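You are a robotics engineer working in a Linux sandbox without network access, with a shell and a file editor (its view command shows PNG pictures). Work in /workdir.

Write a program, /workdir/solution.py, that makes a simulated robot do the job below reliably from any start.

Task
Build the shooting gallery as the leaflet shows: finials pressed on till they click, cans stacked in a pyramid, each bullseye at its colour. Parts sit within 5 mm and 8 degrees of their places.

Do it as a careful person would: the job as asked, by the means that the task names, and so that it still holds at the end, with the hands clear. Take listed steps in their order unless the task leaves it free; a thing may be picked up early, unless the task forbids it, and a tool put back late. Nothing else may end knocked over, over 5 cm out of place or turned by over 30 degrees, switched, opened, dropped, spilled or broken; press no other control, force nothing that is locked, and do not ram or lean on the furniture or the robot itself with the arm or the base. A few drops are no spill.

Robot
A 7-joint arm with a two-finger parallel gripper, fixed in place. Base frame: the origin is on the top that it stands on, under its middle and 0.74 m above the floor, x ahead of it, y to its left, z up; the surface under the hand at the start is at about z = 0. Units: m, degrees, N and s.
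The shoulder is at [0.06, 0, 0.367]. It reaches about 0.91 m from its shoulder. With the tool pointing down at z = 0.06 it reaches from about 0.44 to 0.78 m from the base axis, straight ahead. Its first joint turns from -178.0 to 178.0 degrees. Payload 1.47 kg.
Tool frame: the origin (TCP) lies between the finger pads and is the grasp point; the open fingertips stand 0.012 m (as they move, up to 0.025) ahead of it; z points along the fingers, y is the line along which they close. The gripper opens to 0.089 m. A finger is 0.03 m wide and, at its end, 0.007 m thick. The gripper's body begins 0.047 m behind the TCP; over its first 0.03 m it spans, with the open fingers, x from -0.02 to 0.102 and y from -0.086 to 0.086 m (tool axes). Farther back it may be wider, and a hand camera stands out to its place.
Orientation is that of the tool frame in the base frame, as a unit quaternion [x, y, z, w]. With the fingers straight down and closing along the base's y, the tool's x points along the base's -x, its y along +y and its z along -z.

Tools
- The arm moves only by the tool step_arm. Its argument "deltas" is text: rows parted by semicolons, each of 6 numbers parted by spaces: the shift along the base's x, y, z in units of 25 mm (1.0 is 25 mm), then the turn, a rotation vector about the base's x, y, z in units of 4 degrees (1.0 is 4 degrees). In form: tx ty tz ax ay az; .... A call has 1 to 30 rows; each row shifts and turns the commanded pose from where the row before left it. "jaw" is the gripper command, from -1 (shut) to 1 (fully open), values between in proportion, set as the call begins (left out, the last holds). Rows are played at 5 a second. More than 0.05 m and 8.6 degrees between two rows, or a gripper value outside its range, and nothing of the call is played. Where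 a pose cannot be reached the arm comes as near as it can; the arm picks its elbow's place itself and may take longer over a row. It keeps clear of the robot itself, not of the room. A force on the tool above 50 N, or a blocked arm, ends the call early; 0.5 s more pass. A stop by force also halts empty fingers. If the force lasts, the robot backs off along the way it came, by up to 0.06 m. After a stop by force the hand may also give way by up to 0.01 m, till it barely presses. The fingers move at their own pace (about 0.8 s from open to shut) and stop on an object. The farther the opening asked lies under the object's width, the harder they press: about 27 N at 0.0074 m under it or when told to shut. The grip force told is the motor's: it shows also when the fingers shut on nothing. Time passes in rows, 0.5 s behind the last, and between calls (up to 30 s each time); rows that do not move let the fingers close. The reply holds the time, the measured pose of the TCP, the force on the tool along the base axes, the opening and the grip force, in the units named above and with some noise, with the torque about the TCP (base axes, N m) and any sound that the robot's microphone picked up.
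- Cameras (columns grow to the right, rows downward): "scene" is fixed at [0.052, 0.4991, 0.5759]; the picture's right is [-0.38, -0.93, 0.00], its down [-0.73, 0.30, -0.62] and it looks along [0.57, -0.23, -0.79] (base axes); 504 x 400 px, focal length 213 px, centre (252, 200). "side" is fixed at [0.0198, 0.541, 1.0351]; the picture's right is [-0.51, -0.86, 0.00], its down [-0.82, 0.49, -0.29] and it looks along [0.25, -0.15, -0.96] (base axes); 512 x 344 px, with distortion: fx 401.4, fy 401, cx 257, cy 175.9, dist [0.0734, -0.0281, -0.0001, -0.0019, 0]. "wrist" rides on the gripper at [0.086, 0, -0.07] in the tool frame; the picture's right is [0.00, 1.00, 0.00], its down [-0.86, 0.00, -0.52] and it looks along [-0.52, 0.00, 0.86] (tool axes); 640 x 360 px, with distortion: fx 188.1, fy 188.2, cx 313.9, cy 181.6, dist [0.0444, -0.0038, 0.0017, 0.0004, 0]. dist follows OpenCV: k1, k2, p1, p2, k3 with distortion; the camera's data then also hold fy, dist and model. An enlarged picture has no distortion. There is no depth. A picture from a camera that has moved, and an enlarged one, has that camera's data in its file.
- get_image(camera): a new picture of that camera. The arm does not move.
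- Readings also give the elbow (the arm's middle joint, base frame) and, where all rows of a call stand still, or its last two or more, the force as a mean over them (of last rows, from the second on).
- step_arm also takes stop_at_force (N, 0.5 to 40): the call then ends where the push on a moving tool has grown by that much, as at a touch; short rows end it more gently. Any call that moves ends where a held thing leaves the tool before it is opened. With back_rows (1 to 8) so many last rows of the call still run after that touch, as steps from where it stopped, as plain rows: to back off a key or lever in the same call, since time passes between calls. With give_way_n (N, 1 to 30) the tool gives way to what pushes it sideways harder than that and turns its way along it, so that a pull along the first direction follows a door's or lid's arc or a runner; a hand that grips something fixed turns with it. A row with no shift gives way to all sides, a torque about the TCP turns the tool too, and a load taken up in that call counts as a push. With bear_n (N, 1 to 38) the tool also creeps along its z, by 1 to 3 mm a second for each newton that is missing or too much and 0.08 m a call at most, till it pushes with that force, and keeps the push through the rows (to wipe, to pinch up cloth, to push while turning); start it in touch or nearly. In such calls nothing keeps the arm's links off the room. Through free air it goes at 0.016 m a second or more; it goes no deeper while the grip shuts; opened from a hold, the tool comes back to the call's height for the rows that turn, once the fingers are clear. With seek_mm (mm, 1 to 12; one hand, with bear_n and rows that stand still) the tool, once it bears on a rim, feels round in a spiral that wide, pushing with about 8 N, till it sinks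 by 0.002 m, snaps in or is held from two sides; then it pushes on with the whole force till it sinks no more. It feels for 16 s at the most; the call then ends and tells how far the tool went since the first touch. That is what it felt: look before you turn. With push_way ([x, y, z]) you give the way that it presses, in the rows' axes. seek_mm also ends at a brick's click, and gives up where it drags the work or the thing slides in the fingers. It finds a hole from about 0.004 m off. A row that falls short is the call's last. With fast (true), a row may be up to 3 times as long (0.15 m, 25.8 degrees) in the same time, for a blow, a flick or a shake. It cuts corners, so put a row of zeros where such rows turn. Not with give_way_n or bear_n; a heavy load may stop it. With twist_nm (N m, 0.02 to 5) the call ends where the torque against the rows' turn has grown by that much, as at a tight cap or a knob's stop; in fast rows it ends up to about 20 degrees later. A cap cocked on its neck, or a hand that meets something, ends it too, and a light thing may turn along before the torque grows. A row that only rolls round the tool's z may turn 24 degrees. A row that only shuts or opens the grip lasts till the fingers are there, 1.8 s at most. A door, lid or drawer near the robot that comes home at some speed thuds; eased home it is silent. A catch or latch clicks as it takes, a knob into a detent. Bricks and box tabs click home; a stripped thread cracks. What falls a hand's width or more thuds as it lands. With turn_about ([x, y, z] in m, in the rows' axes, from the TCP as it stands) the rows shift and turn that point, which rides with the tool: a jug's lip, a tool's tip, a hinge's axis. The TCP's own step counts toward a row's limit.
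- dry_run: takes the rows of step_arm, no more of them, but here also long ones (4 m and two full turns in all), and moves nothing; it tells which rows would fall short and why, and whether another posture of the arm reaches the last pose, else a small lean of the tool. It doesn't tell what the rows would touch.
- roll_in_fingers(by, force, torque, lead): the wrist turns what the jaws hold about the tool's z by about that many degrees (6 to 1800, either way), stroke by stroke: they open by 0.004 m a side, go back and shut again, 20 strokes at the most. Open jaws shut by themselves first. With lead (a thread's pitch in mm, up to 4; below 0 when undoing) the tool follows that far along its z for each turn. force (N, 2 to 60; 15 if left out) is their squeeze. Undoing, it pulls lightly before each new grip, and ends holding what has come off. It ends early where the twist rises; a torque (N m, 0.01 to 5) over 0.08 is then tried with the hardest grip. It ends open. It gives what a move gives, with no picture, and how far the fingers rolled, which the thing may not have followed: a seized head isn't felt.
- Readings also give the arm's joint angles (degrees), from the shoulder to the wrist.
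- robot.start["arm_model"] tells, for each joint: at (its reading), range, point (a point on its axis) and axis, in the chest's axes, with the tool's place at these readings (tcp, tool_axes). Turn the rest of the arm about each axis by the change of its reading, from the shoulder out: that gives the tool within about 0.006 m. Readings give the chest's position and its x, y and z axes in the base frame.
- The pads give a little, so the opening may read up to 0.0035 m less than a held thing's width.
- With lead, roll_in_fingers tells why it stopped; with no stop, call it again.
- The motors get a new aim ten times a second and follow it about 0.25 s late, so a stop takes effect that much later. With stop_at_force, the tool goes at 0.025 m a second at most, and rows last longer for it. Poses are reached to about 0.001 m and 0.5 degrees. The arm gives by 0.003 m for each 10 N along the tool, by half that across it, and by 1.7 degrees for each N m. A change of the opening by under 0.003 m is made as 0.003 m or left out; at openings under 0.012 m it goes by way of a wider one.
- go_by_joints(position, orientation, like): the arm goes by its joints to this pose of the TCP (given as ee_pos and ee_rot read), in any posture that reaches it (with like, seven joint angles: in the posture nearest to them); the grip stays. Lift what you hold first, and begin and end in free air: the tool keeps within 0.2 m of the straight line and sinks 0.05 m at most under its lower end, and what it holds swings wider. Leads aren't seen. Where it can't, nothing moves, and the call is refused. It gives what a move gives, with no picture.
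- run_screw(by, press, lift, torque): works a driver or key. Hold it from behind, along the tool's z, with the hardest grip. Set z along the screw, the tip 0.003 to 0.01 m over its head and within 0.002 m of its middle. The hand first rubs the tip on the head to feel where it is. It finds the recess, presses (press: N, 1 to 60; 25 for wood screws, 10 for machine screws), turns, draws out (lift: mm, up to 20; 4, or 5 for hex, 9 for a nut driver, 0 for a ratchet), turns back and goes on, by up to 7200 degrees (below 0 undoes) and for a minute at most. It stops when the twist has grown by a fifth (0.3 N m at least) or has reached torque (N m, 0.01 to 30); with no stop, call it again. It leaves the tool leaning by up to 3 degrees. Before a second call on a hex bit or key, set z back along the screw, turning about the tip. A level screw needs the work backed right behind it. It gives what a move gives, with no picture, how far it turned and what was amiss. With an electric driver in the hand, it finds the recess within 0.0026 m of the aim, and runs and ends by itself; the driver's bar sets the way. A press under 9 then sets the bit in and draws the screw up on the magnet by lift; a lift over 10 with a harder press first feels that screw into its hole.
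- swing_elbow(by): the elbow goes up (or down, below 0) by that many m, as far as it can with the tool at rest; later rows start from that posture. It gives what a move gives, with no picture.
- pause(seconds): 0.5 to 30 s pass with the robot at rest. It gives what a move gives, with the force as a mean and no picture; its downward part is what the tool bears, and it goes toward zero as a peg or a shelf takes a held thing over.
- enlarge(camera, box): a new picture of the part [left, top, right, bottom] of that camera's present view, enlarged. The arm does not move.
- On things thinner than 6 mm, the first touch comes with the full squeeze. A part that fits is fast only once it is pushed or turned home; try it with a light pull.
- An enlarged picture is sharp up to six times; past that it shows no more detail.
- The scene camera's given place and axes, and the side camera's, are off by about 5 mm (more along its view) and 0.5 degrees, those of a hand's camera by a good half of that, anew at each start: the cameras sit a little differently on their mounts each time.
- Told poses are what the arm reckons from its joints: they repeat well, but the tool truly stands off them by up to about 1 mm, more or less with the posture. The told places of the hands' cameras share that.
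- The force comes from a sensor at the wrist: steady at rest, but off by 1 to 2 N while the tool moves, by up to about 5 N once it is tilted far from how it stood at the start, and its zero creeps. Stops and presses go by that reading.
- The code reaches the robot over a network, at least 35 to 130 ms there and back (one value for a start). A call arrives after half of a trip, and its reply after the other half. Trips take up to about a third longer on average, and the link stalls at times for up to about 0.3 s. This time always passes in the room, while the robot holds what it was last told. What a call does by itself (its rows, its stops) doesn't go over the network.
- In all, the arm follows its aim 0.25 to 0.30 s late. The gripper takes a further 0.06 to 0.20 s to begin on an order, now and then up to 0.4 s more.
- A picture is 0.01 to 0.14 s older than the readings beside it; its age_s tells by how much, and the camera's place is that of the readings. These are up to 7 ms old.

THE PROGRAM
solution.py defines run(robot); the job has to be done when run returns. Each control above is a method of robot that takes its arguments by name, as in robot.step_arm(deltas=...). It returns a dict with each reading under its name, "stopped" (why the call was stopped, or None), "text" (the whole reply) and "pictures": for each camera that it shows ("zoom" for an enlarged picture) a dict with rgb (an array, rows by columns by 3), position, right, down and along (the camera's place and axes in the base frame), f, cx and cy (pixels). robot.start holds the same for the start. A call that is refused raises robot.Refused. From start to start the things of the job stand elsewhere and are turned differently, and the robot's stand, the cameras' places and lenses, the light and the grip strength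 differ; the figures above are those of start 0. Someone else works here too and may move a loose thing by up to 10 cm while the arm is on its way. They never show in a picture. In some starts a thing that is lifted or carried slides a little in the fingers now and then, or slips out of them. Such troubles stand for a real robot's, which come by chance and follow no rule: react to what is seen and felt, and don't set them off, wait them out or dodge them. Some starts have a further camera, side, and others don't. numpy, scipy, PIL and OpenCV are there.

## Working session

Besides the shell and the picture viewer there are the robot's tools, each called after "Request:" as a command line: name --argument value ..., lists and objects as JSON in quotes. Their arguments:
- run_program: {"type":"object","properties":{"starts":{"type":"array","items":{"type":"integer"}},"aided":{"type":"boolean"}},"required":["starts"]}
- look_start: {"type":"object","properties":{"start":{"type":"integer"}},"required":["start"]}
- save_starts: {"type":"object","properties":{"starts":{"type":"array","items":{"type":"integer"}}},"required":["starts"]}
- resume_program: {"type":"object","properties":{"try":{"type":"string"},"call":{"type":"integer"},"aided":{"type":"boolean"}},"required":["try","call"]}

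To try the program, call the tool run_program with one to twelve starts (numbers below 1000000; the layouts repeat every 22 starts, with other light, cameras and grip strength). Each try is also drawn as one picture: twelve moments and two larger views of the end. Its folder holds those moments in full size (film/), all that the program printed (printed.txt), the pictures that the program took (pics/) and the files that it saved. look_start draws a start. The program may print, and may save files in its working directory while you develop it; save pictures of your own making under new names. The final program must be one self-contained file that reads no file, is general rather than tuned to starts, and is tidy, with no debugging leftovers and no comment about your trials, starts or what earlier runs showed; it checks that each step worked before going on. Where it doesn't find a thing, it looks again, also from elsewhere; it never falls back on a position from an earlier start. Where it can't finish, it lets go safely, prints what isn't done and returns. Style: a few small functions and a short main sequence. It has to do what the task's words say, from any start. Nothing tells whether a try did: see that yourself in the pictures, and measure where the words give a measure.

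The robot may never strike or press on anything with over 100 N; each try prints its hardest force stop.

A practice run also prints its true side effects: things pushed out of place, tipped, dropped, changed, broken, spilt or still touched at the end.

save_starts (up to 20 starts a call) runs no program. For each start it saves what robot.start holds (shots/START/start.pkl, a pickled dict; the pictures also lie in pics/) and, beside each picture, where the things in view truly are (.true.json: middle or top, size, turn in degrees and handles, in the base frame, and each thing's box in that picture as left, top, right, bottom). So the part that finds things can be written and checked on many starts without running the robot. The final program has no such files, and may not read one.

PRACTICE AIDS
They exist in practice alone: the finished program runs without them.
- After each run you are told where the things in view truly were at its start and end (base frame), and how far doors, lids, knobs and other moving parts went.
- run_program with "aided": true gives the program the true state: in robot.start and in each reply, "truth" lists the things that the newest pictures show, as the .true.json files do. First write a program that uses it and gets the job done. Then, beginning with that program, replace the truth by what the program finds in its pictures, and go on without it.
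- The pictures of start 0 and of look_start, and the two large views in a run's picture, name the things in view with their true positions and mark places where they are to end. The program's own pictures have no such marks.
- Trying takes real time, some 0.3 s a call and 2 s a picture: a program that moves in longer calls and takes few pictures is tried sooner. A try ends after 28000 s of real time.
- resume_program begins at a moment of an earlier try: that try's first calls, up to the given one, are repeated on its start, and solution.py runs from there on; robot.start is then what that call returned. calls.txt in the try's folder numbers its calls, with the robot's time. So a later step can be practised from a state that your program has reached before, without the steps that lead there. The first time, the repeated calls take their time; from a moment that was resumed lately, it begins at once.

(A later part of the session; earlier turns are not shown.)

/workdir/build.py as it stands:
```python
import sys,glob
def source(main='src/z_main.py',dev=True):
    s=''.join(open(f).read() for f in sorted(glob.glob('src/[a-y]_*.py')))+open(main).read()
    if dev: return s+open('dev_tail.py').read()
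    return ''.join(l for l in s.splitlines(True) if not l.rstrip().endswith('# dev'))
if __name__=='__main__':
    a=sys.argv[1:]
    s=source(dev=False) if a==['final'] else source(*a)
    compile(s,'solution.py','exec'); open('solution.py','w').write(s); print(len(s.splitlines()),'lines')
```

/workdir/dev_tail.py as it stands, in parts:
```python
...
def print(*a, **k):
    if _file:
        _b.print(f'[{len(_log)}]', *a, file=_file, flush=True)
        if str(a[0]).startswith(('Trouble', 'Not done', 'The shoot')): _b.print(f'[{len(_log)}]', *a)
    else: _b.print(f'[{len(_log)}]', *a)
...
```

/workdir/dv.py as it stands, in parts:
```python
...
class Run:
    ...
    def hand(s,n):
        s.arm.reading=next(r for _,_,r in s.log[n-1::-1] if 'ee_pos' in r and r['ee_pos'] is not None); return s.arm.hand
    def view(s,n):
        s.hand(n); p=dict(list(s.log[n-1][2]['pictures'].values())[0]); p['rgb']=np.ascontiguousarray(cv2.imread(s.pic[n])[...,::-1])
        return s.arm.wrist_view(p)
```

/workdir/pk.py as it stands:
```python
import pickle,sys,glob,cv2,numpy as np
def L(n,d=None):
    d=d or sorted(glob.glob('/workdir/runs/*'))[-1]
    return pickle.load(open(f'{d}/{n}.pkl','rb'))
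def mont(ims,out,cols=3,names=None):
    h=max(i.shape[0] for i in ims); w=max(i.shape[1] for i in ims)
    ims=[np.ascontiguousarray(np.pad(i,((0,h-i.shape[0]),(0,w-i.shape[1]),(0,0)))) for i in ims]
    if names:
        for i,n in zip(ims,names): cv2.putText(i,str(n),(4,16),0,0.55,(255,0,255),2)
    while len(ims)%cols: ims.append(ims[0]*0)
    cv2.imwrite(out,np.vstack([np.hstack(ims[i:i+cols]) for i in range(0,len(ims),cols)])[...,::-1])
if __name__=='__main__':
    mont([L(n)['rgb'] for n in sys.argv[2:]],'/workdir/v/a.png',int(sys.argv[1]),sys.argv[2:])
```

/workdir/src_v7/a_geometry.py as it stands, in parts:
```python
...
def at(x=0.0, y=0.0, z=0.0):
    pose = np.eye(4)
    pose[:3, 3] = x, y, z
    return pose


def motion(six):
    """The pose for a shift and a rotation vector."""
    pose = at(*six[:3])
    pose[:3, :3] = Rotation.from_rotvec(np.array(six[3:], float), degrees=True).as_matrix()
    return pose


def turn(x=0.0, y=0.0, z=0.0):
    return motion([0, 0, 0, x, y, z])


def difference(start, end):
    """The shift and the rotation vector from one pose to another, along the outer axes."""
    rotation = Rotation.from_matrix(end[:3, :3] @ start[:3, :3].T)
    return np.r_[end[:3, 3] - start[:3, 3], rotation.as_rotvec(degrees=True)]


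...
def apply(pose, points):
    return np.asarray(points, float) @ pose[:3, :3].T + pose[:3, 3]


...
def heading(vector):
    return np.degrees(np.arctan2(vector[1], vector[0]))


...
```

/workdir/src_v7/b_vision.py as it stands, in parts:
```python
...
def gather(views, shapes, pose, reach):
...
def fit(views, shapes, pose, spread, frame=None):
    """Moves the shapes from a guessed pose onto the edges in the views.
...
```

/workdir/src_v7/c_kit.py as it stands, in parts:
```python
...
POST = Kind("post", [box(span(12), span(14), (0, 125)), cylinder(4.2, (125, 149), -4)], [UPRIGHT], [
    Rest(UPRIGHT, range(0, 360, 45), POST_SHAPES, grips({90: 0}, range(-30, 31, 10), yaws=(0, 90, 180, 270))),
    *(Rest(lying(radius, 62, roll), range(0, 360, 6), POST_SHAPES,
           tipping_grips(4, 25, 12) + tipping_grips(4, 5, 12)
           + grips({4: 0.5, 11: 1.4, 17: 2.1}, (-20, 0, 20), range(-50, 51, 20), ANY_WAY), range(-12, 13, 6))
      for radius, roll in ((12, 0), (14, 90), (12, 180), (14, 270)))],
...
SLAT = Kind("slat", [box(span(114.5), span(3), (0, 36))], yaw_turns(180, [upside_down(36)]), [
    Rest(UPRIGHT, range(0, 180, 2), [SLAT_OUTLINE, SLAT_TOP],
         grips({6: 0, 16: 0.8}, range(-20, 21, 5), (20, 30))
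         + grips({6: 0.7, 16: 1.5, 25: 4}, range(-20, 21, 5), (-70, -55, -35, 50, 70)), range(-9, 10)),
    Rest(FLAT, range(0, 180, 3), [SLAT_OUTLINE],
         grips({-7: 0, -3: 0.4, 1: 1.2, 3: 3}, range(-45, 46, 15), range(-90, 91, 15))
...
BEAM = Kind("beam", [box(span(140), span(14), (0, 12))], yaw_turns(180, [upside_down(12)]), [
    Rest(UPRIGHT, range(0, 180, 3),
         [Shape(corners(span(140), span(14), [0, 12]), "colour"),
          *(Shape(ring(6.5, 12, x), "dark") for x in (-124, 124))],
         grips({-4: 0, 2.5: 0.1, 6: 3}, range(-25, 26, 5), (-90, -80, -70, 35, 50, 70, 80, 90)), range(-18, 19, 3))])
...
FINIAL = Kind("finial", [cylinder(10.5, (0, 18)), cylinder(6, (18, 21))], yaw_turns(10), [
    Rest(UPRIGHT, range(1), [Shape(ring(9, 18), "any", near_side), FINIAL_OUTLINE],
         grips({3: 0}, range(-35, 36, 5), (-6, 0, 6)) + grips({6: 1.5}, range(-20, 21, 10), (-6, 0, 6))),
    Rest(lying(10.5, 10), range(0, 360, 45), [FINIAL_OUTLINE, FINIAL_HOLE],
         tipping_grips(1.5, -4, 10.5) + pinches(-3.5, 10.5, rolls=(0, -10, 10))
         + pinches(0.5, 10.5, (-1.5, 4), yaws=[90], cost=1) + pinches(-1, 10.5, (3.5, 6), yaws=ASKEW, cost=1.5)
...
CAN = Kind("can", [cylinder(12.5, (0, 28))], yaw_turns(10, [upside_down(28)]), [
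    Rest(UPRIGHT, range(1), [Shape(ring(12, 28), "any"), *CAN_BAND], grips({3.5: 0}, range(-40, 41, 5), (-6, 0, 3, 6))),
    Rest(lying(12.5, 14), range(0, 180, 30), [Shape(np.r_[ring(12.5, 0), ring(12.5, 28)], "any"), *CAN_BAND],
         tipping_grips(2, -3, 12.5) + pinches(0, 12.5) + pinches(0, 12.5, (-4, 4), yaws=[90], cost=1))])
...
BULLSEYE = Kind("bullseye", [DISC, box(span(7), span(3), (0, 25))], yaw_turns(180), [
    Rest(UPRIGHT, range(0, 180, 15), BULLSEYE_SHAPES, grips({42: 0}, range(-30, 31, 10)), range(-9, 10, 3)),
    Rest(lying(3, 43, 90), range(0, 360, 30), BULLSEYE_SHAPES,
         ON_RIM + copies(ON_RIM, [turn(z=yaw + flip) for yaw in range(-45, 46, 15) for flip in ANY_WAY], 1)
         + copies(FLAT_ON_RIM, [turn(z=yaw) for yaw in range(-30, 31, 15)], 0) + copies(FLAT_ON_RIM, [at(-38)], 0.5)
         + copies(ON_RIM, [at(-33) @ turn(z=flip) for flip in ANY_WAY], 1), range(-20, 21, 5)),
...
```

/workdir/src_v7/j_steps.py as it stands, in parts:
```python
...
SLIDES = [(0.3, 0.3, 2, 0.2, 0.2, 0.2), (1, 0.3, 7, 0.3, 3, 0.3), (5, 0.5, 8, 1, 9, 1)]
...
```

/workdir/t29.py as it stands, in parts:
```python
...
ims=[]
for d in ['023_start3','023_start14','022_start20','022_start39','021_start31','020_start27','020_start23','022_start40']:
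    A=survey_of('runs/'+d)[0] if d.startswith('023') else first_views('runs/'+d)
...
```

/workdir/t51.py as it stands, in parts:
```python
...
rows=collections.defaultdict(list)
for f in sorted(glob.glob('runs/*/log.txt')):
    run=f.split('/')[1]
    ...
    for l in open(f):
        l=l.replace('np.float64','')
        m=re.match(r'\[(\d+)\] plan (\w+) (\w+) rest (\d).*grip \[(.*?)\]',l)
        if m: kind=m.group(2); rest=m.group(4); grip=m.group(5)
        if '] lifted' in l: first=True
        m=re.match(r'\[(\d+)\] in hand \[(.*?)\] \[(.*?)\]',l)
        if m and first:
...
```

```bash
cd /workdir; cat src/b_vision.py; cat dev_tail.py; cat runs/036_start141/pics/221_zoom.json; ls runs/036_start141/*.pkl
```

```text
# ---------------------------------------------------------------- pictures

TONES = np.array([[1 / 3, 1, 0.5], [1 / 3, -1, 0.5], [1 / 3, 0, -1]], np.float32)


def tones(rgb):
    """Brightness, redness and yellowness."""
    return np.asarray(rgb, np.float32) @ TONES


def hues(values):
    """Redness and yellowness as shares of the brightness."""
    return values[..., 1:] / (values[..., :1] + 10)


def told_camera(picture):
    pose = at(*1000 * np.asarray(picture["position"]))
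    axes = np.column_stack([picture["right"], picture["down"], picture["along"]])
    pose[:3, :3] = Rotation.from_matrix(axes).as_matrix()
    return pose


class View:
    """A picture, the pose of its camera, and the solids that may block the sight."""

    def __init__(self, picture, camera, hand=None, blockers=()):
        self.picture, self.camera, self.hand, self.blockers = picture, camera, hand, list(blockers)
        self.size = np.array(picture["rgb"].shape[1::-1])

    @cached_property
    def tones(self):
        return tones(cv2.GaussianBlur(self.picture["rgb"].astype(np.float32), (0, 0), 1.0))

    def project(self, points, camera=None):
        lens = self.picture
        x, y, depth = coordinates(self.camera if camera is None else camera, points)
        x, y = np.clip(np.array([x, y]) / np.maximum(depth, 1), -3, 3)
        if "dist" in lens:
            k1, k2, p1, p2, _ = lens["dist"]
            r = x * x + y * y
            gain = 1 + k1 * r + k2 * r * r
            x, y = x * gain + 2 * p1 * x * y + p2 * (r + 2 * x * x), y * gain + 2 * p2 * x * y + p1 * (r + 2 * y * y)
        return np.stack([lens["cx"] + lens["f"] * x - 0.5, lens["cy"] + lens.get("fy", lens["f"]) * y - 0.5], -1)

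    def scale(self, points):
        """Pixels per mm at these points."""
        return self.picture["f"] / np.maximum((points - self.camera[:3, 3]) @ self.camera[:3, 2], 1)

    def sees(self, points):
        columns, rows = np.moveaxis(self.project(points), -1, 0)
        seen = (columns > 3) & (columns < self.size[0] - 4) & (rows > 3) & (rows < self.size[1] - 4)
        inside = points[seen]
        seen[seen] = ~np.any([solid.hides(self.camera[:3, 3], inside) for solid in self.blockers], axis=0)
        return seen

    def mask(self, solid):
        """The pixels that a solid covers."""
        hull = cv2.convexHull(np.rint(self.project(solid.skin(60))).astype(np.int32))
        return cv2.fillConvexPoly(np.zeros(self.size[::-1], np.uint8), hull, 1) > 0

    def sample(self, pixels):
        where = [pixels[..., 1], pixels[..., 0]]
        return np.stack([map_coordinates(self.tones[..., i], where, order=1, mode="nearest") for i in range(3)], -1)


def level_grid(xs, ys, z, step):
    x, y = np.meshgrid(np.arange(*xs, step), np.arange(*ys, step))
    return np.stack([x, y, np.full(x.shape, z)], -1).astype(float)


# ---------------------------------------------------------------- fitting outlines to pictures

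@dataclass
class Shape:
    """The hull of some points, and the kind of edge it shows: bright, dark, colour or any.

    only(points, eye) tells which points of the outline can be seen from the eye.
    """
    points: np.ndarray
    edge: str
    only: object = None


@dataclass
class Marks:
    """Points of an outline, their outward directions in a view, and the edge strength along those."""
    view: View
    points: np.ndarray
    pixels: np.ndarray
    normals: np.ndarray
    strength: np.ndarray
    scale: float


def outline(view, shape, pose):
    """Visible points on the shape's outline, and the outward direction at each in the picture."""
    pixels = view.project(apply(pose, shape.points))
    hull = cv2.convexHull(pixels.astype(np.float32), returnPoints=False)[:, 0]
    hull = np.r_[hull, hull[0]]
    sides = np.diff(pixels[hull], axis=0)
    way = np.r_[0, np.cumsum(norm(sides, axis=1))]
    stations = np.arange(2, way[-1], np.clip(way[-1] / 120, 5, 12))
    side = np.searchsorted(way, stations) - 1
    first, last = shape.points[hull[side]], shape.points[hull[side + 1]]
    share = (stations - way[side]) / np.diff(way)[side]
    near, far = view.scale(apply(pose, first)), view.scale(apply(pose, last))
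    points = first + (last - first) * (share * far / (share * far + (1 - share) * near))[:, None]
    normals = sides[side][:, ::-1] * [1, -1] / np.diff(way)[side][:, None]
    keep = view.sees(apply(pose, points))
    if shape.only is not None:
        keep &= shape.only(points, apply(inv(pose), view.camera[:3, 3]))
    return points[keep], normals[keep]


def shown(views, shapes, pose):
    """Whether enough of the outlines is in sight to judge by."""
    return sum(len(outline(view, shape, pose)[0]) for view, shape in product(views, shapes)) >= 12


def edge_strength(view, pixels, normals, reach, edge):
    steps = np.arange(-reach - 1, reach + 2)[None, :, None]
    across = pixels[:, None] + steps * normals[:, None]
    along = 2 * normals[:, None, ::-1] * [1, -1]
    values = sum(view.sample(across + k * along) for k in (-1, 0, 1)) / 3
    change = values[:, :-2] - values[:, 2:]
    around = cv2.blur(values, (9, 1))[:, 1:-1]
    light = change[..., 0] / (around[..., 0] + 10)
    colour = norm(change[..., 1:] - hues(around) * change[..., :1], axis=-1) / (around[..., 0] + 10)
    return {"bright": light.clip(0), "dark": (-light).clip(0), "colour": colour,
            "any": np.hypot(light, colour)}[edge]


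def gather(views, shapes, pose, reach):
    marks = []
    for view, shape in product(views, shapes):
        points, normals = outline(view, shape, pose)
        if len(points):
            placed = apply(pose, points)
            pixels, scale = view.project(placed), float(np.median(view.scale(placed)))
            strength = edge_strength(view, pixels, normals, int(np.clip(reach * scale, 3, 200)), shape.edge)
            marks.append(Marks(view, points, pixels, normals, strength, scale))
    return marks


def sensitivity(mark, pose, frame):
    """How far each mark moves outward, in pixels, for each of the six motions of the frame."""
    local = inv(frame) @ pose
    shifted = [mark.view.project(apply(frame @ motion(step) @ local, mark.points)) for step in np.eye(6) * 0.05]
    return ((np.array(shifted) - mark.pixels) * mark.normals).sum(-1).T / 0.05


def nearest_edges(mark):
    """The strongest edge at each mark, in pixels outward, and whether it is distinct."""
    rows, reach = np.arange(len(mark.points)), mark.strength.shape[1] // 2
    best = mark.strength[:, 1:-1].argmax(1) + 1
    before, peak, after = (mark.strength[rows, best + k] for k in (-1, 0, 1))
    fine = np.clip((after - before) / (2 * np.maximum(2 * peak - before - after, 1e-6)), -1, 1)
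    return best - reach + fine, (peak > 0.035) & (peak >= before) & (peak >= after)


def search_step(marks, slopes, offset, spread, blur, random):
    """The best of many random motions, judged on edges that are blurred by so many mm."""
    count = sum(len(m.points) for m in marks)
    weight = sum((s / m.scale).T @ (s / m.scale) for m, s in zip(marks, slopes)) / count
    root = np.linalg.cholesky(inv(weight / (1.6 * blur) ** 2 + np.diag(spread ** -2)))
    tries = np.r_[np.zeros((1, 6)), random.uniform(-2, 2, (1500, 6)) @ root.T]
    score = -0.008 * (((offset + tries) / spread) ** 2).sum(1)
    for mark, slope in zip(marks, slopes):
        width, reach = max(blur * mark.scale, 1.5), mark.strength.shape[1] // 2
        bump = -0.5 * (np.arange(-int(1.5 * width), int(1.5 * width) + 1)[None] / width) ** 2
        merit = grey_dilation(mark.strength / (mark.strength + 0.08), structure=bump, mode="constant")
        index = np.clip(np.rint(tries @ slope.T).astype(int) + reach, 0, 2 * reach)
        score += merit[np.arange(len(slope)), index].sum(1) / count
    return tries[score.argmax()]


def polish_step(marks, slopes, offset, spread):
    """A robust least-squares motion, and the share of marks that lie on an edge.

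    Blur makes outlines swell or shrink a little, so that is solved for as well.
    """
    found = [nearest_edges(mark) for mark in marks]
    units = [np.hypot(0.12 * mark.scale, 0.5) for mark in marks]
    slope = np.concatenate([np.c_[s, np.ones(len(s))] / unit for s, unit in zip(slopes, units)])
    gap = np.concatenate([shift / unit for (shift, _), unit in zip(found, units)])
    distinct = np.concatenate([flag for _, flag in found])
    step, offset, spread = np.zeros(7), np.r_[offset, 0], np.r_[spread, 0.4]
    for _ in range(6):
        weight = 0.2 * distinct / (1 + ((gap - slope @ step) / 2) ** 2) ** 2
        step = np.linalg.solve((slope.T * weight) @ slope + np.diag(spread ** -2),
                               (slope.T * weight) @ gap - offset / spread ** 2)
    return step[:6], np.mean(distinct & (np.abs(gap - slope @ step) < 2.5))


def fit(views, shapes, pose, spread, frame=None):
    """Moves the shapes from a guessed pose onto the edges in the views.

    spread tells how far off the guess may be, along and about the axes of the frame.
    Returns the pose and the share of the visible outline that was found.
    """
    spread, offset = np.maximum(np.array(spread, float), 1e-3), np.zeros(6)
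    frame = pose if frame is None else frame
    local, random, quality = inv(frame) @ pose, np.random.default_rng(0), 0.0
    widest = max(spread[:3].max() / 1.6, 1.0)
    for blur in [*np.geomspace(widest, 0.3, 5), 0, 0, 0]:
        marks = gather(views, shapes, frame @ local, max(6 * blur, 0.8))
        if sum(len(m.points) for m in marks) < 12:
            return pose, 0.0
        slopes = [sensitivity(mark, frame @ local, frame) for mark in marks]
        if blur:
            step = search_step(marks, slopes, offset, spread, blur, random)
        else:
            step, quality = polish_step(marks, slopes, offset, spread)
        frame, offset = frame @ motion(step), offset + step
    return frame @ local, quality




# ---------------------------------------------------------------- dev wrapper
import pickle as _pk, builtins as _b, traceback as _tb, time as _time
np.set_printoptions(precision=2, suppress=True, linewidth=170)
_run = run
_log = []
_file = None
def print(*a, **k):
    if _file:
        _b.print(f'[{len(_log)}]', *a, file=_file, flush=True)
        if str(a[0]).startswith(('Trouble', 'Not done', 'The shoot')): _b.print(f'[{len(_log)}]', *a)
    else: _b.print(f'[{len(_log)}]', *a)
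_shots = {}
def _shot(views, shapes, pose, again=False):
    for i, v in enumerate(views):
        name = 'o%04d.jpg' % (len(_log) - len(views) + 1 + i)
        im = _shots[name] if again else v.picture['rgb'].copy()
        for m in gather([v], shapes, pose, 0.8):
            s, ok = nearest_edges(m)
            for u, a, o in zip(m.pixels, s, ok): cv2.circle(im, tuple(np.rint(u).astype(int).tolist()), 1, (0, 255, 0) if o and abs(a) < 2.5 * np.hypot(.12 * m.scale, .5) else (255, 0, 255), -1)
        _shots[name] = im; cv2.imwrite(name, im[..., ::-1])
def _strip(r):
    r = dict(r)
    if r.get('pictures'): r['pictures'] = {c: {k: v for k, v in p.items() if k != 'rgb'} for c, p in r['pictures'].items()}
    return r
class _Rec:
    def __init__(s, robot): s.r, s.start, s.Refused = robot, robot.start, robot.Refused
    def __getattr__(s, name):
        def call(**k):
            try: r = getattr(s.r, name)(**k)
            except s.Refused as e:
                _log.append((name, k, {'refused': str(e)})); print('REFUSED', name, e); raise
            _log.append((name, k, _strip(r)))
            odd = {a: b for a, b in r.items() if a not in ('text', 'pictures', 'truth', 'elbow', 'chest position', 'chest axes', 'ee_rot', 'ee_pos', 't', 'wrist_force', 'mean force', 'torque', 'opening', 'finger_force', 'joint angles', 'every row is in reach', "joints allow a turn about the tool's z of") and b is not None}
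            odd = {a: str(b)[:70] for a, b in odd.items() if not (a.startswith('stopped in') or 'it has an f' in a or a in ('taken', 'stops so far') or 'as much as was asked' in str(b))}
            if odd: print('  !', name, odd)
            return r
        return call
def run(robot):
    global _file
    _file = open('log.txt', 'w'); t = _time.time()
    try: _run(_Rec(robot))
    except Exception: print(_tb.format_exc()); _b.print(_tb.format_exc()[-600:])
    finally:
        _pk.dump((robot.start, _log), open('calls.pkl', 'wb'))
        _b.print('calls', len(_log), 'pictures', sum(bool(r.get('pictures')) for _, _, r in _log), 'real s', round(_time.time() - t))
{"position": [0.5325, -0.0489, 0.27], "right": [-0.7113, -0.7029, -0.0018], "down": [-0.6008, 0.6067, 0.5206], "along": [-0.3648, 0.3714, -0.8538], "f": 331.8, "cx": 338.5, "cy": 264.6, "age_s": 0.035}runs/036_start141/calls.pkl
runs/036_start141/s0959.pkl
runs/036_start141/s1132.pkl
runs/036_start141/s1287.pkl
runs/036_start141/s1538.pkl
runs/036_start141/s1973.pkl
runs/036_start141/survey.pkl
```

```bash
cd /workdir; cat rp.py | head -60; cat t48.py | head -30; cat src/a_geometry.py | sed -n 1,110p
```

```text
# replay a run with its own solution.py and record the priors of the in-hand fits
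import sys,os,pickle,gc; from dv import Replay
d=os.path.abspath(sys.argv[1]); G={}; exec(open(d+'/solution.py').read(),G); R=Replay(d); out=[]
aim=G['aim']
def hook(bench,part,held,seat):
    i=R.i; rec=dict(kind=part.kind.name,held=held.copy(),seat=seat.pose.copy(),first=i+1); out.append(rec)
    try: return aim(bench,part,held,seat)
    finally: rec['last']=R.i; gc.collect()
G['aim']=hook; G['_shot']=lambda *a:0; os.chdir('/tmp/rp')
G['run'](R); pickle.dump(out,open('/workdir/data/'+os.path.basename(d)+'.pkl','wb')); print(len(out))
from t7 import *
import t7
def built(s,n=17):
    b=fake(s,[(0,0),(0,0)]); b.slots=[slot(p) for p in b.parts if p.kind is BULLSEYE]
    for seat in b.seats[:n]:
        p=b.loose(seat.kind,seat.colour)[0]; p.pose=seat.pose; seat.part=p
    return b
if __name__=='__main__':
 for s,n in ((19,17),(5,14)):
  b=built(s,n); seat=b.seats[n]; part=b.loose(seat.kind,seat.colour)[0]
  for x,y,z,yaw in [(95,-105,0,52),(71,-116,0,-6),(39,-156,-11,51),(3,-199,-11,52),(-120,-150,-11,180),(-240,110,0,0),(220,0,0,120)]:
    part.pose=at(x,y,z)@turn(z=yaw)@BULLSEYE.rests[1].pose
    t=time.time(); out=[]
    for k in range(4):
        try: p=make_plan(b,seat)
        except Trouble as e: out.append(str(e)); break
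        out.append('%.1f->%s'%(p.cost,'seat' if p.seat is seat else 'slot' if p.seat in b.slots else 'spot')+str(p.seat.pose[:2,3].round()))
        part.pose=p.seat.pose
        if p.seat is seat: break
    print(s,x,y,yaw,out,'%.1f'%(time.time()-t))
"""Builds the shooting gallery of the leaflet.

Lengths are in mm and angles in degrees; poses are 4x4 matrices.
Kit frame:  origin on the mat under the middle of the base board, x to the right, y to the back.
Part frame: origin in the middle of the part's underside, z up.
Hand frame: origin between the shut fingertips, x toward the camera, y along the jaws, z toward the wrist.
"""
from contextlib import suppress
from dataclasses import dataclass
from functools import cached_property, lru_cache, partial
from itertools import chain, permutations, product, takewhile

import cv2
import numpy as np
from numpy.linalg import inv, norm
from scipy.ndimage import grey_dilation, map_coordinates, maximum_filter
from scipy.optimize import least_squares
from scipy.spatial.transform import Rotation


class Trouble(Exception):
    """A step did not work."""


class NoRoom(Trouble):
    """The hand cannot get to where it should go."""


def must(stop):
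    if stop:
        raise Trouble(f"the arm was {stop.split(';')[0]}")


# ---------------------------------------------------------------- poses and solids

def at(x=0.0, y=0.0, z=0.0):
    pose = np.eye(4)
    pose[:3, 3] = x, y, z
    return pose


def motion(six):
    """The pose for a shift and a rotation vector."""
    pose = at(*six[:3])
    pose[:3, :3] = Rotation.from_rotvec(np.array(six[3:], float), degrees=True).as_matrix()
    return pose


def turn(x=0.0, y=0.0, z=0.0):
    return motion([0, 0, 0, x, y, z])


def difference(start, end):
    """The shift and the rotation vector from one pose to another, along the outer axes."""
    rotation = Rotation.from_matrix(end[:3, :3] @ start[:3, :3].T)
    return np.r_[end[:3, 3] - start[:3, 3], rotation.as_rotvec(degrees=True)]


def moved(pose, six):
    """The pose shifted, and turned about its own origin, along the outer axes."""
    return at(*pose[:3, 3]) @ motion(six) @ at(*-pose[:3, 3]) @ pose


def apply(pose, points):
    return np.asarray(points, float) @ pose[:3, :3].T + pose[:3, 3]


def coordinates(frame, points):
    """The points' x, y and z in a frame, as three arrays."""
    points = np.asarray(points, float)
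    return (frame[:3, :3].T @ (points.reshape(-1, 3).T - frame[:3, 3:])).reshape(3, *points.shape[:-1])


def heading(vector):
    return np.degrees(np.arctan2(vector[1], vector[0]))


def axis_frame(points):
    """A frame in the middle of the points, with x along their longest extent and y level."""
    way = np.linalg.svd(points - points.mean(0), full_matrices=False)[2][0]
    return at(*points.mean(0)) @ turn(z=heading(way)) @ turn(y=-np.degrees(np.arcsin(way[2])))


def tilt(pose):
    return np.degrees(np.arccos(np.clip(pose[2, 2], -1, 1)))


def levelled(pose):
    return at(*pose[:3, 3]) @ turn(z=heading(pose[:, 0]))


def wrap(angle):
    return (angle + 180) % 360 - 180


def corners(xs, ys, zs):
    return np.array(list(product(xs, ys, zs)), float)


def ring(radius, z, x=0.0, y=0.0):
    angles = np.linspace(0, 2 * np.pi, 64, endpoint=False)
    return np.c_[x + radius * np.cos(angles), y + radius * np.sin(angles), np.full(64, float(z))]


@dataclass(eq=False)
class Solid:
    """A box, or a cylinder along its z."""
    pose: np.ndarray
    half: np.ndarray
    round: bool = False
```

```bash
cd /workdir; cat dv.py; ls runs/036_start141/solution.py runs/035_start141/ 2>&1 | head; mkdir -p /tmp/rp; ls runs | tail -40 | tr '\n' ' '
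```

```text
import build,pickle,glob,time,sys,json
exec(build.source("x/empty.py",dev=True).split("# ---------------------------------------------------------------- dev wrapper")[0])
from pk import mont
np.set_printoptions(precision=2,suppress=True,linewidth=170)
def survey_of(d):
    V,k,m=pickle.load(open(d if d.endswith('.pkl') else d+'/survey.pkl','rb'))
    return [View(p,c,h,[s.put(h) for s in (*finger_solids(89),box((-20,27),span(89),(70,165)))]) for p,c,h in V],k,m
def draw(v,shapes,pose,im=None):
    im=v.picture['rgb'].copy() if im is None else im
    for m in gather([v],shapes,pose,0.8):
        s,ok=nearest_edges(m)
        for u,a,o in zip(m.pixels,s,ok): cv2.circle(im,tuple(np.rint(u).astype(int).tolist()),1,(0,255,0) if o and abs(a)<2.5*np.hypot(.12*m.scale,.5) else (255,0,255),-1)
    return im
SV=sorted(glob.glob('runs/00[78]*'))
import os
def load(d):
    start,log=pickle.load(open(d+'/calls.pkl','rb'))
    files=[f for f in sorted(glob.glob(d+'/pics/*.png')) if not os.path.basename(f).startswith('000_')]
    return start,log,files
class Refused(Exception): pass
class Replay:
    Refused=Refused
    def __init__(s,d): s.start,s.log,s.files=load(d); s.i=0; s.k=0
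    def __getattr__(s,name):
        def call(**k):
            n,kw,r=s.log[s.i]; s.i+=1
            assert n==name,(s.i,n,name)
            if r.get('pictures'):
                r=dict(r,pictures={c:dict(p) for c,p in r['pictures'].items()})
                for c,p in r['pictures'].items(): p['rgb']=np.ascontiguousarray(cv2.imread(s.files[s.k])[...,::-1]); s.k+=1
            return r
        return call
class Run:
    def __init__(s,d):
        s.d=d; s.start,s.log,s.files=load(d); _,k,m=pickle.load(open(d+'/survey.pkl','rb'))
        s.arm=Arm(type('R',(),{'start':s.start})); s.arm.kit,s.arm.mount=k,m
        s.pic={}; i=0
        for n,(name,kw,r) in enumerate(s.log,1):
            for c in (r.get('pictures') or {}): s.pic[n]=s.files[i]; i+=1
    def hand(s,n):
        s.arm.reading=next(r for _,_,r in s.log[n-1::-1] if 'ee_pos' in r and r['ee_pos'] is not None); return s.arm.hand
    def view(s,n):
        s.hand(n); p=dict(list(s.log[n-1][2]['pictures'].values())[0]); p['rgb']=np.ascontiguousarray(cv2.imread(s.pic[n])[...,::-1])
        return s.arm.wrist_view(p)
runs/036_start141/solution.py

runs/035_start141/:
calls.txt
film
film.png
pics
printed.txt
solution.py
030_start111 030_start112 030_start113 030_start114 030_start115 030_start116 030_start117 031_start118 031_start119 031_start120 031_start122 031_start123 031_start124 031_start125 031_start126 032_start124 032_start3 032_start9 033_start127 033_start128 033_start129 033_start130 033_start131 033_start132 033_start133 033_start134 034_start129 034_start2 034_start5 034_start9 035_start135 035_start136 035_start137 035_start138 035_start139 035_start140 035_start141 035_start143 036_start141 036_start143 
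```

```bash
cd /workdir; cat > t52.py <<'E'
from dv import *
import re
KINDS={k.name:k for k in (POST,SLAT,BEAM,FINIAL,CAN,BULLSEYE)}
def cases(d):
    out=[]; first=False
    for l in open(d+'/log.txt'):
        l=l.replace('np.float64','')
        m=re.match(r'\[(\d+)\] plan (\w+) (\w+) rest (\d).*grip \[(.*?)\]',l)
        if m: kind=m.group(2); rest=m.group(4); grip=motion(np.array(m.group(5).split(),float)); toseat=l.strip().endswith('seat')
        m=re.match(r'\[(\d+)\] closed \S+ \[(.*?)\]',l)
        if m: x,y,z=np.array(m.group(2).split(),float); first=True
        m=re.match(r'\[(\d+)\] in hand \[(.*?)\] \[(.*?)\]',l)
        if m:
            out.append(dict(n=int(m.group(1)),kind=KINDS[kind],rest=rest,held=at(x,0,z)@inv(grip),first=first,seat=toseat,d=np.array(m.group(2).split(),float),q=m.group(3))); first=False
    return out
def views_of(R,n):
    ns=[n]
    if R.log[n-2][2].get('pictures'): ns=[n-1,n]
    return [R.view(k) for k in ns]
if __name__=='__main__':
  for d,lo,hi in (('036_start141',190,230),('025_start7',183,183),('033_start134',191,191),('021_start30',183,183),('022_start39',218,218),('036_start141',297,297)):
    R=Run('runs/'+d)
    for c in cases('runs/'+d):
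        if not lo<=c['n']<=hi: continue
        views=views_of(R,c['n']); hand=views[0].hand; held=c['held']; shapes=c['kind'].rests[0].shapes
        pivot=at(*apply(hand,[0,0,8]))@turn(z=heading(hand[:,1])-90)
        print(d,c['n'],c['q'])
        for a in (-36,-24,-12,0,12,24,36):
            t=time.time(); p,q=fit(views,shapes,pivot@turn(y=a)@inv(pivot)@hand@held,SLIDES[-1],pivot)
            print('   ',a,difference(pivot,p@inv(hand@held)@pivot).round(1),round(q,2),sum(len(m.points) for m in gather(views,shapes,p,0.8)),'%.1fs'%(time.time()-t))
E
python3 t52.py
```

```text
036_start141 192 0.55, 0.48, 0.64
    -36 [  1.2   1.   -3.8  -0.2 -35.1  -0.5] 0.5 207 0.1s
    -24 [  1.7   0.9  -3.4  -0.4 -35.1  -0.6] 0.47 210 0.1s
    -12 [  0.5   0.1  -3.4  -0.3 -11.7   0.5] 0.46 239 0.1s
    0 [ 0.   0.2  0.8 -0.3 -2.2  0. ] 0.39 223 0.1s
    12 [-2.8  0.2  3.2  0.5  6.3  0.9] 0.44 207 0.1s
    24 [ 2.9  0.9  8.1 -0.4 23.8  0.4] 0.45 178 0.1s
    36 [-0.   0.6 -3.5 -0.8 37.7 -0.4] 0.48 143 0.1s
036_start141 198 0.58, 0.65, 0.75
    -36 [ -0.4  -0.3  12.7   1.4 -31.1  -1.4] 0.6 185 0.1s
    -24 [  2.6  -0.3   3.2   0.4 -27.   -1.1] 0.25 242 0.1s
    -12 [  0.4   0.1   4.2  -0.1 -19.5   1.1] 0.16 240 0.1s
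    0 [-0.3  0.3  3.4 -0.6 -0.2  0.4] 0.13 213 0.1s
    12 [-0.7  0.4 -1.1 -0.3 16.2  0.9] 0.16 187 0.1s
    24 [ 0.3  0.2  1.7 -0.3 20.1  1.1] 0.13 187 0.1s
    36 [ 0.5  0.4  3.8 -0.3 24.8  1.1] 0.13 180 0.1s
036_start141 206 0.7, 0.69, 0.69
    -36 [  3.    0.1  -2.9   0.2 -38.    0.5] 0.43 181 0.1s
    -24 [  8.   -0.1  -1.7  -1.5 -32.7  -0.3] 0.3 237 0.2s
    -12 [ -1.4  -0.1  -1.8   0.3 -18.4  -0.2] 0.2 263 0.1s
    0 [-3.9  0.2 -3.7 -0.4  0.1 -1.7] 0.24 240 0.1s
    12 [-2.5 -0.  -3.  -0.5  9.6 -2. ] 0.25 231 0.1s
    24 [ 0.4  0.1  4.9 -0.9 20.4 -2.3] 0.26 218 0.1s
    36 [ 2.2 -0.1 -1.1 -0.9 34.4 -2. ] 0.23 207 0.1s
036_start141 212 0.35, 0.4, 0.52
    -36 [  1.5  -0.2   4.5  -0.7 -34.5   0.7] 0.28 189 0.2s
    -24 [  1.8  -0.1   6.4   0.2 -26.7  -0.9] 0.25 256 0.2s
    -12 [ -4.1  -0.   -3.4  -0.1 -11.3   0.6] 0.14 256 0.1s
    0 [-1.4 -0.  -7.2 -0.1 -1.2  0.4] 0.21 251 0.1s
    12 [-0.  -0.6  4.3  1.1 14.1  1.1] 0.23 202 0.1s
    24 [-0.9 -0.6 -1.7  1.5 33.6  0.4] 0.17 187 0.1s
    36 [ 0.3 -0.5 -3.9  0.5 37.   0.7] 0.18 193 0.1s
036_start141 219 0.46, 0.43, 0.53
    -36 [ -0.2  -0.2  -8.5   1.7 -43.5  -0.2] 0.39 232 0.2s
    -24 [  1.8   0.1  12.4   0.6 -17.   -0.7] 0.4 265 0.1s
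    -12 [ -0.5   0.1  14.9   0.2 -14.1  -0.8] 0.41 256 0.1s
    0 [ -5.7  -0.   16.2   0.5 -13.2  -0.7] 0.41 245 0.1s
    12 [ 5.5  0.1 16.4 -1.2 21.3  0.5] 0.35 233 0.1s
    24 [ 4.1  0.5 11.3 -1.9 35.7  0.3] 0.27 225 0.1s
    36 [ 4.3  0.2 14.4 -2.3 41.   0.8] 0.33 217 0.1s
036_start141 225 0.44, 0.52, 0.59
    -36 [  4.6  -0.1  -2.4   1.8 -36.   -0.3] 0.41 221 0.2s
    -24 [ -5.1  -0.7   4.5   1.3 -24.1  -0.2] 0.19 256 0.1s
    -12 [ -1.   -0.1   1.4   0.6 -12.3   0.9] 0.14 260 0.1s
    0 [ 0.1  0.5  5.4  0.6 -7.5  0.9] 0.15 263 0.1s
    12 [ 1.1  0.2  5.3 -0.3 10.8 -0.2] 0.04 233 0.1s
    24 [ 0.3  0.2  3.7 -1.  25.3 -0.2] 0.06 233 0.1s
    36 [ 1.7  0.2  2.7 -1.1 36.2 -0.3] 0.06 225 0.1s
025_start7 183 0.61, 0.62, 0.88
    -36 [-0.5 -0.1  3.   0.  38.7  0.9] 0.28 260 0.1s
    -24 [-3.1 -0.2 -6.1  0.2 25.4  0.9] 0.25 255 0.1s
    -12 [-2.1  0.3 -7.  -0.4 21.   0.6] 0.27 249 0.1s
    0 [ 0.9 -0.1  0.2  0.2  5.  -0.5] 0.23 220 0.1s
    12 [-0.1  0.3  2.6 -0.3 -9.8  0.5] 0.2 199 0.1s
    24 [ -1.2  -0.5   4.3   0.9 -16.1  -0.8] 0.23 180 0.1s
    36 [ -0.1   0.2   1.4  -0.2 -34.2   0.5] 0.2 177 0.1s
033_start134 191 0.39, 0.47, 0.76
    -36 [-0.8 -0.3 -9.2 -0.9 47.5 -1.1] 0.37 248 0.1s
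    -24 [ 1.2  0.  -3.6 -0.5 44.1  1.4] 0.31 216 0.2s
    -12 [ 2.7  0.1 15.7  0.5 21.3  0.1] 0.35 257 0.1s
    0 [ 2.4 -0.2 17.9  0.4  5.3 -0.5] 0.28 234 0.1s
    12 [ -3.5   0.2  28.7  -0.1 -15.7   0.4] 0.37 200 0.1s
    24 [ -4.6   0.1  29.1   0.  -32.9  -0.1] 0.38 193 0.1s
    36 [ -7.8   0.1  24.4   0.1 -45.2   0.4] 0.38 147 0.1s
021_start30 183 0.52, 0.57, 0.59
    -36 [ 2.6  0.2  3.9 -0.  36.3  0.2] 0.24 199 0.1s
    -24 [ 5.5  0.4  9.9 -0.3 32.5 -0.2] 0.36 196 0.2s
    -12 [ 2.  -0.4  0.1  0.3 14.5 -0.8] 0.12 233 0.1s
    0 [ 0.5 -0.1  4.5  0.2  4.4 -0.1] 0.12 228 0.1s
    12 [-0.3 -0.1  5.7  0.2 -6.8 -0.2] 0.13 214 0.1s
    24 [  2.9  -0.2   3.8   0.3 -25.6  -0.7] 0.11 178 0.1s
    36 [ -0.2  -0.4  -1.1   1.  -42.8  -1.3] 0.1 143 0.1s
022_start39 218 0.56, 0.54, 0.61
    -36 [ 2.7  0.1  3.3 -0.  10.7  0.5] 0.44 43 0.0s
    -24 [ 2.1  0.1  3.6 -0.1 10.7  0.4] 0.47 43 0.0s
    -12 [-0.9  0.1 -0.1 -0.7  1.   0.3] 0.66 44 0.0s
    0 [-0.7  0.1 -0.4 -0.8  0.7  0.3] 0.66 44 0.0s
    12 [ 0.2 -0.  -1.3 -0.9  0.1  0.7] 0.68 44 0.0s
    24 [-0.9  0.  -1.  -0.6 -0.4  0.3] 0.62 45 0.0s
    36 [  0.   0.  -0.  -0. -36.  -0.] 0.0 116 0.0s
036_start141 297 0.85, 0.85, 0.84
    -36 [  5.2  -0.2  -1.9   0.1 -37.   -0.6] 0.37 178 0.1s
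    -24 [  0.8  -0.4   1.5   0.8 -31.2  -0.4] 0.26 212 0.1s
    -12 [-4.2 -0.2  6.5  0.7 -6.  -0.5] 0.28 215 0.1s
    0 [-0.  -0.3  0.6  0.5  3.3 -0.9] 0.26 209 0.1s
    12 [-4.8 -0.4 -4.   0.6 13.9 -1.1] 0.24 178 0.1s
    24 [ 0.7 -0.5  3.1  0.5 21.7 -1.1] 0.2 172 0.1s
    36 [-1.7 -0.7 -4.6  0.8 31.3 -1.2] 0.27 143 0.1s
```

```bash
cd /workdir; cat > t53.py <<'E'
from t52 import *
d='runs/033_start134'; R=Run(d)
for c in cases(d):
    if c['kind'] is SLAT:
        views=views_of(R,c['n']); print(c['n'],len(views),[R.pic[k] for k in (c['n']-1,c['n'])],c['q'],difference(np.eye(4),views[0].hand@c['held']))
E
python3 t53.py; grep -n "def fit" -A3 runs/036_start141/solution.py | head; ls runs/033_start134/pics | sed -n 1,12p; grep -n "^\[1[0-9][0-9]\] in hand" runs/033_start134/log.txt
```

```text
129 2 ['runs/033_start134/pics/1015_wrist.png', 'runs/033_start134/pics/1020_zoom.png'] 0.91, 0.9, 0.92 [ -0.13  53.98 158.     0.04  -0.24   0.03]
159 2 ['runs/033_start134/pics/1036_zoom.png', 'runs/033_start134/pics/1052_zoom.png'] 0.89, 0.89, 0.89 [  0.05  54.38 157.7    0.22  -0.02  -0.06]
191 2 ['runs/033_start134/pics/1099_zoom.png', 'runs/033_start134/pics/1103_zoom.png'] 0.39, 0.47, 0.76 [ -1.19  55.06 160.66   0.15  -0.28   0.39]
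199 2 ['runs/033_start134/pics/1115_zoom.png', 'runs/033_start134/pics/1125_zoom.png'] 0.88, 0.82, 0.86 [ -1.23  54.85 167.15   0.23 -15.64   0.41]
360:def fit(views, shapes, pose, spread, frame=None):
361-    """Moves the shapes from a guessed pose onto the edges in the views.
362-
363-    spread tells how far off the guess may be, along and about the axes of the frame.
--
1655:    def fitted(pose):
1656-        rest = kind.rest(pose)
1657-        twist = min(rest.yaws.step / 3, 12) if len(rest.yaws) > 1 else 0
1658-        return fit(views, rest.shapes, pose, [*spread, twist], kind.stance(pose))
000_scene.json
000_scene.png
000_side.json
000_side.png
000_wrist.json
000_wrist.png
003_scene.json
003_scene.png
006_wrist.json
006_wrist.png
011_zoom.json
011_zoom.png
66:[103] in hand [-0.32  0.63  0.4   0.3   0.17 -0.07] [0.75, 0.76, 0.75]
81:[129] in hand [-0.05 -0.03 -0.41  0.   -0.02 -0.06] [0.91, 0.9, 0.92]
95:[159] in hand [ 0.01 -0.06 -0.26  0.01 -0.01 -0.08] [0.89, 0.89, 0.89]
109:[191] in hand [-0.57 -0.83 -9.4  -0.54 15.76 -0.34] [0.39, 0.47, 0.76]
112:[199] in hand [ 0.41  0.58 -6.56  0.02 -0.24  0.32] [0.88, 0.82, 0.86]
```

```bash
cd /workdir; sed -i "s|files=\[f for f in sorted(glob.glob(d+'/pics/\*.png')) if|files=[f for f in sorted(glob.glob(d+'/pics/*.png'),key=lambda f:(int(os.path.basename(f).split('_')[0]),f)) if|" dv.py; grep -n "files=" dv.py; python3 t52.py
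```

```text
18:    files=[f for f in sorted(glob.glob(d+'/pics/*.png'),key=lambda f:(int(os.path.basename(f).split('_')[0]),f)) if not os.path.basename(f).startswith('000_')]
23:    def __init__(s,d): s.start,s.log,s.files=load(d); s.i=0; s.k=0
35:        s.d=d; s.start,s.log,s.files=load(d); _,k,m=pickle.load(open(d+'/survey.pkl','rb'))
036_start141 192 0.55, 0.48, 0.64
    -36 [ -3.   -0.3   5.4   1.  -37.   -0.1] 0.45 214 0.1s
    -24 [  1.5  -0.5  -9.6   0.1 -13.1  -1.4] 0.65 241 0.1s
    -12 [ 1.4 -0.3 -5.6  0.4 -9.1 -1.3] 0.62 238 0.1s
    0 [  0.4  -0.3  -7.1   0.4 -10.6  -1.3] 0.64 236 0.1s
    12 [-3.9 -0.7  1.7  0.8  3.7 -1.2] 0.71 194 0.1s
    24 [-1.3 -0.8  4.9  1.   7.  -1.1] 0.71 186 0.1s
    36 [ 1.6 -1.1  6.   1.4 30.2 -0.2] 0.57 165 0.1s
036_start141 198 0.58, 0.65, 0.75
    -36 [ -7.9  -0.3   7.2   0.4 -34.1  -0.4] 0.51 197 0.1s
    -24 [  2.8  -0.3 -17.    0.7 -19.   -0.4] 0.71 238 0.1s
    -12 [ -1.5   0.2 -11.2  -0.2 -12.7  -1.2] 0.67 242 0.1s
    0 [ 0.8  0.2 -0.9 -0.4 -4.6 -1.2] 0.6 227 0.1s
    12 [ 0.1  0.  -1.7 -1.2 -5.  -1.3] 0.66 220 0.1s
    24 [ 0.7  0.1  0.6 -0.2  3.5 -0.5] 0.59 215 0.1s
    36 [-3.4  0.2  0.3 -0.4 10.  -0.3] 0.44 202 0.1s
036_start141 206 0.7, 0.69, 0.69
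    -36 [ -4.3   0.   -3.9  -1.3 -36.6   0.2] 0.52 177 0.1s
    -24 [ -3.7   0.1 -19.3   1.3 -20.8  -0.2] 0.78 258 0.1s
    -12 [ 0.4  0.1 -2.1 -0.3 -6.6 -0.6] 0.54 256 0.1s
    0 [-1.   0.2 -2.6 -0.4  0.6 -0.2] 0.47 248 0.1s
    12 [-4.7 -0.   0.3 -1.  -5.2 -0.5] 0.54 247 0.1s
    24 [ 0.1  0.2 -3.4 -0.4  6.4 -0.3] 0.45 241 0.1s
    36 [-0.3  0.  -9.9 -0.3 30.7 -0.7] 0.38 218 0.1s
036_start141 212 0.35, 0.4, 0.52
    -36 [ -7.3  -0.3 -23.8   0.  -41.7  -1.4] 0.57 173 0.1s
    -24 [  0.2  -0.2  -1.2   0.  -14.6  -1.5] 0.51 259 0.1s
    -12 [  3.9  -0.4  -1.2  -0.2 -15.3  -1.5] 0.53 260 0.1s
    0 [ -1.2  -0.3   0.9  -0.2 -11.3  -1.4] 0.51 253 0.1s
    12 [ 0.5 -0.5 -1.8  0.  -4.7 -1.9] 0.48 245 0.1s
    24 [-0.5  0.3 -2.7  0.4 28.8 -0.4] 0.48 214 0.1s
    36 [-3.   0.4 -1.8  0.7 33.5 -0.3] 0.52 205 0.1s
036_start141 219 0.46, 0.43, 0.53
    -36 [ -6.   -0.5 -10.2   1.1 -41.   -1.6] 0.51 185 0.1s
    -24 [  1.   -0.2  -6.3   0.6 -20.1  -1.8] 0.45 266 0.1s
    -12 [ -0.   -0.5 -11.7   0.8 -13.4  -2. ] 0.43 271 0.1s
    0 [  2.9  -0.6  -9.9   0.4 -15.5  -2. ] 0.46 266 0.1s
    12 [-0.4  0.1 -1.  -0.9 19.3 -0.3] 0.41 236 0.1s
    24 [-0.5  0.2 -1.1 -0.7 24.8 -0.2] 0.42 232 0.1s
    36 [-1.   0.3 -0.4 -0.6 26.5 -0.1] 0.43 231 0.1s
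036_start141 225 0.44, 0.52, 0.59
    -36 [ -6.    0.1 -16.4   2.2 -37.9  -2.4] 0.59 229 0.1s
    -24 [ -1.2  -0.2  -6.1   0.6 -17.2  -1.8] 0.4 275 0.1s
    -12 [ -2.8  -0.2  -3.9   0.4 -16.1  -1.8] 0.42 277 0.1s
    0 [  2.2  -0.6  -7.7   0.4 -13.3  -2.1] 0.43 265 0.1s
    12 [-0.3  0.1 -2.  -1.  22.6 -0.3] 0.43 235 0.1s
    24 [-0.3  0.1 -2.  -0.9 25.1 -0.2] 0.43 234 0.1s
    36 [-1.1  0.2 -2.  -0.8 29.4 -0.1] 0.43 229 0.1s
025_start7 183 0.61, 0.62, 0.88
    -36 [ -3.9   0.1 -17.6   0.2  21.2   1.1] 0.88 254 0.1s
    -24 [  1.3   0.1 -17.4   0.   20.3   1.2] 0.9 255 0.1s
    -12 [ -0.5   0.1 -18.5   0.   21.2   1.1] 0.89 255 0.1s
    0 [ -2.6  -0.  -17.5  -0.2  20.7   1.2] 0.89 256 0.1s
    12 [ -2.3  -0.2 -16.3  -0.7  20.7   1.3] 0.9 256 0.1s
    24 [  0.   -0.5  -5.8   0.5 -17.3  -0.4] 0.54 181 0.1s
    36 [ -0.7  -0.4  -4.5   0.9 -32.1  -0.8] 0.55 158 0.1s
033_start134 191 0.39, 0.47, 0.76
    -36 [ 9.3 -0.1  3.6 -0.4 34.9  0.1] 0.52 213 0.2s
    -24 [  2.4  -0.1 -11.5  -0.5  21.   -0. ] 0.85 253 0.1s
    -12 [  2.2  -0.2 -11.   -0.4  21.7  -0. ] 0.84 252 0.1s
    0 [ 4.  -0.6 -4.1 -0.5 15.4 -0.3] 0.75 247 0.1s
    12 [-3.4 -0.2 -2.3  0.4 15.6 -0.5] 0.68 248 0.1s
    24 [ 3.6  0.7 17.2 -0.7 -6.9  0.7] 0.46 213 0.1s
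    36 [  0.1  -0.1  -2.5   0.2 -30.5   1.4] 0.3 186 0.1s
021_start30 183 0.52, 0.57, 0.59
    -36 [  5.1   0.  -10.5   1.8  38.6   0.1] 0.61 157 0.1s
    -24 [  4.2  -0.3 -11.5  -0.2  26.4   0.4] 0.73 236 0.1s
    -12 [-2.4 -0.3 -0.4  0.3 18.4  0.3] 0.57 245 0.1s
    0 [ 1.3 -0.2 -1.6  0.3  5.9  0.3] 0.59 230 0.1s
    12 [ 4.7 -0.4 16.9  0.4 -6.1  0.2] 0.57 202 0.1s
    24 [ 3.1 -0.5 17.9  0.3 -7.4  0.2] 0.54 200 0.1s
    36 [  3.   -0.1 -10.1   0.3 -36.8  -0.3] 0.52 168 0.1s
022_start39 218 0.56, 0.54, 0.61
    -36 [ 2.7  0.1  3.3 -0.  10.7  0.5] 0.44 43 0.0s
    -24 [ 2.1  0.1  3.6 -0.1 10.7  0.4] 0.47 43 0.0s
    -12 [-0.9  0.1 -0.1 -0.7  1.   0.3] 0.66 44 0.0s
    0 [-0.7  0.1 -0.4 -0.8  0.7  0.3] 0.66 44 0.0s
    12 [ 0.2 -0.  -1.3 -0.9  0.1  0.7] 0.68 44 0.0s
    24 [-0.9  0.  -1.  -0.6 -0.4  0.3] 0.62 45 0.1s
    36 [  0.   0.  -0.  -0. -36.  -0.] 0.0 116 0.0s
036_start141 297 0.85, 0.85, 0.84
    -36 [ -1.6   0.3  -1.4  -0.1 -41.   -0.6] 0.65 218 0.1s
    -24 [ 0.8  0.3 -5.3 -0.1 -6.9 -0.6] 0.89 235 0.1s
    -12 [ 1.   0.1 -2.4 -0.  -4.  -0.3] 0.86 226 0.1s
    0 [-1.1 -0.1  0.4  0.1 -2.1 -0.2] 0.84 222 0.1s
    12 [-1.4 -0.2  1.2 -0.2 -1.5 -0.2] 0.83 220 0.1s
    24 [-0.5 -0.2  1.6 -0.2 -1.  -0.2] 0.84 220 0.1s
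    36 [-3.2 -0.2  2.  -0.2 -1.  -0.2] 0.84 217 0.1s
```

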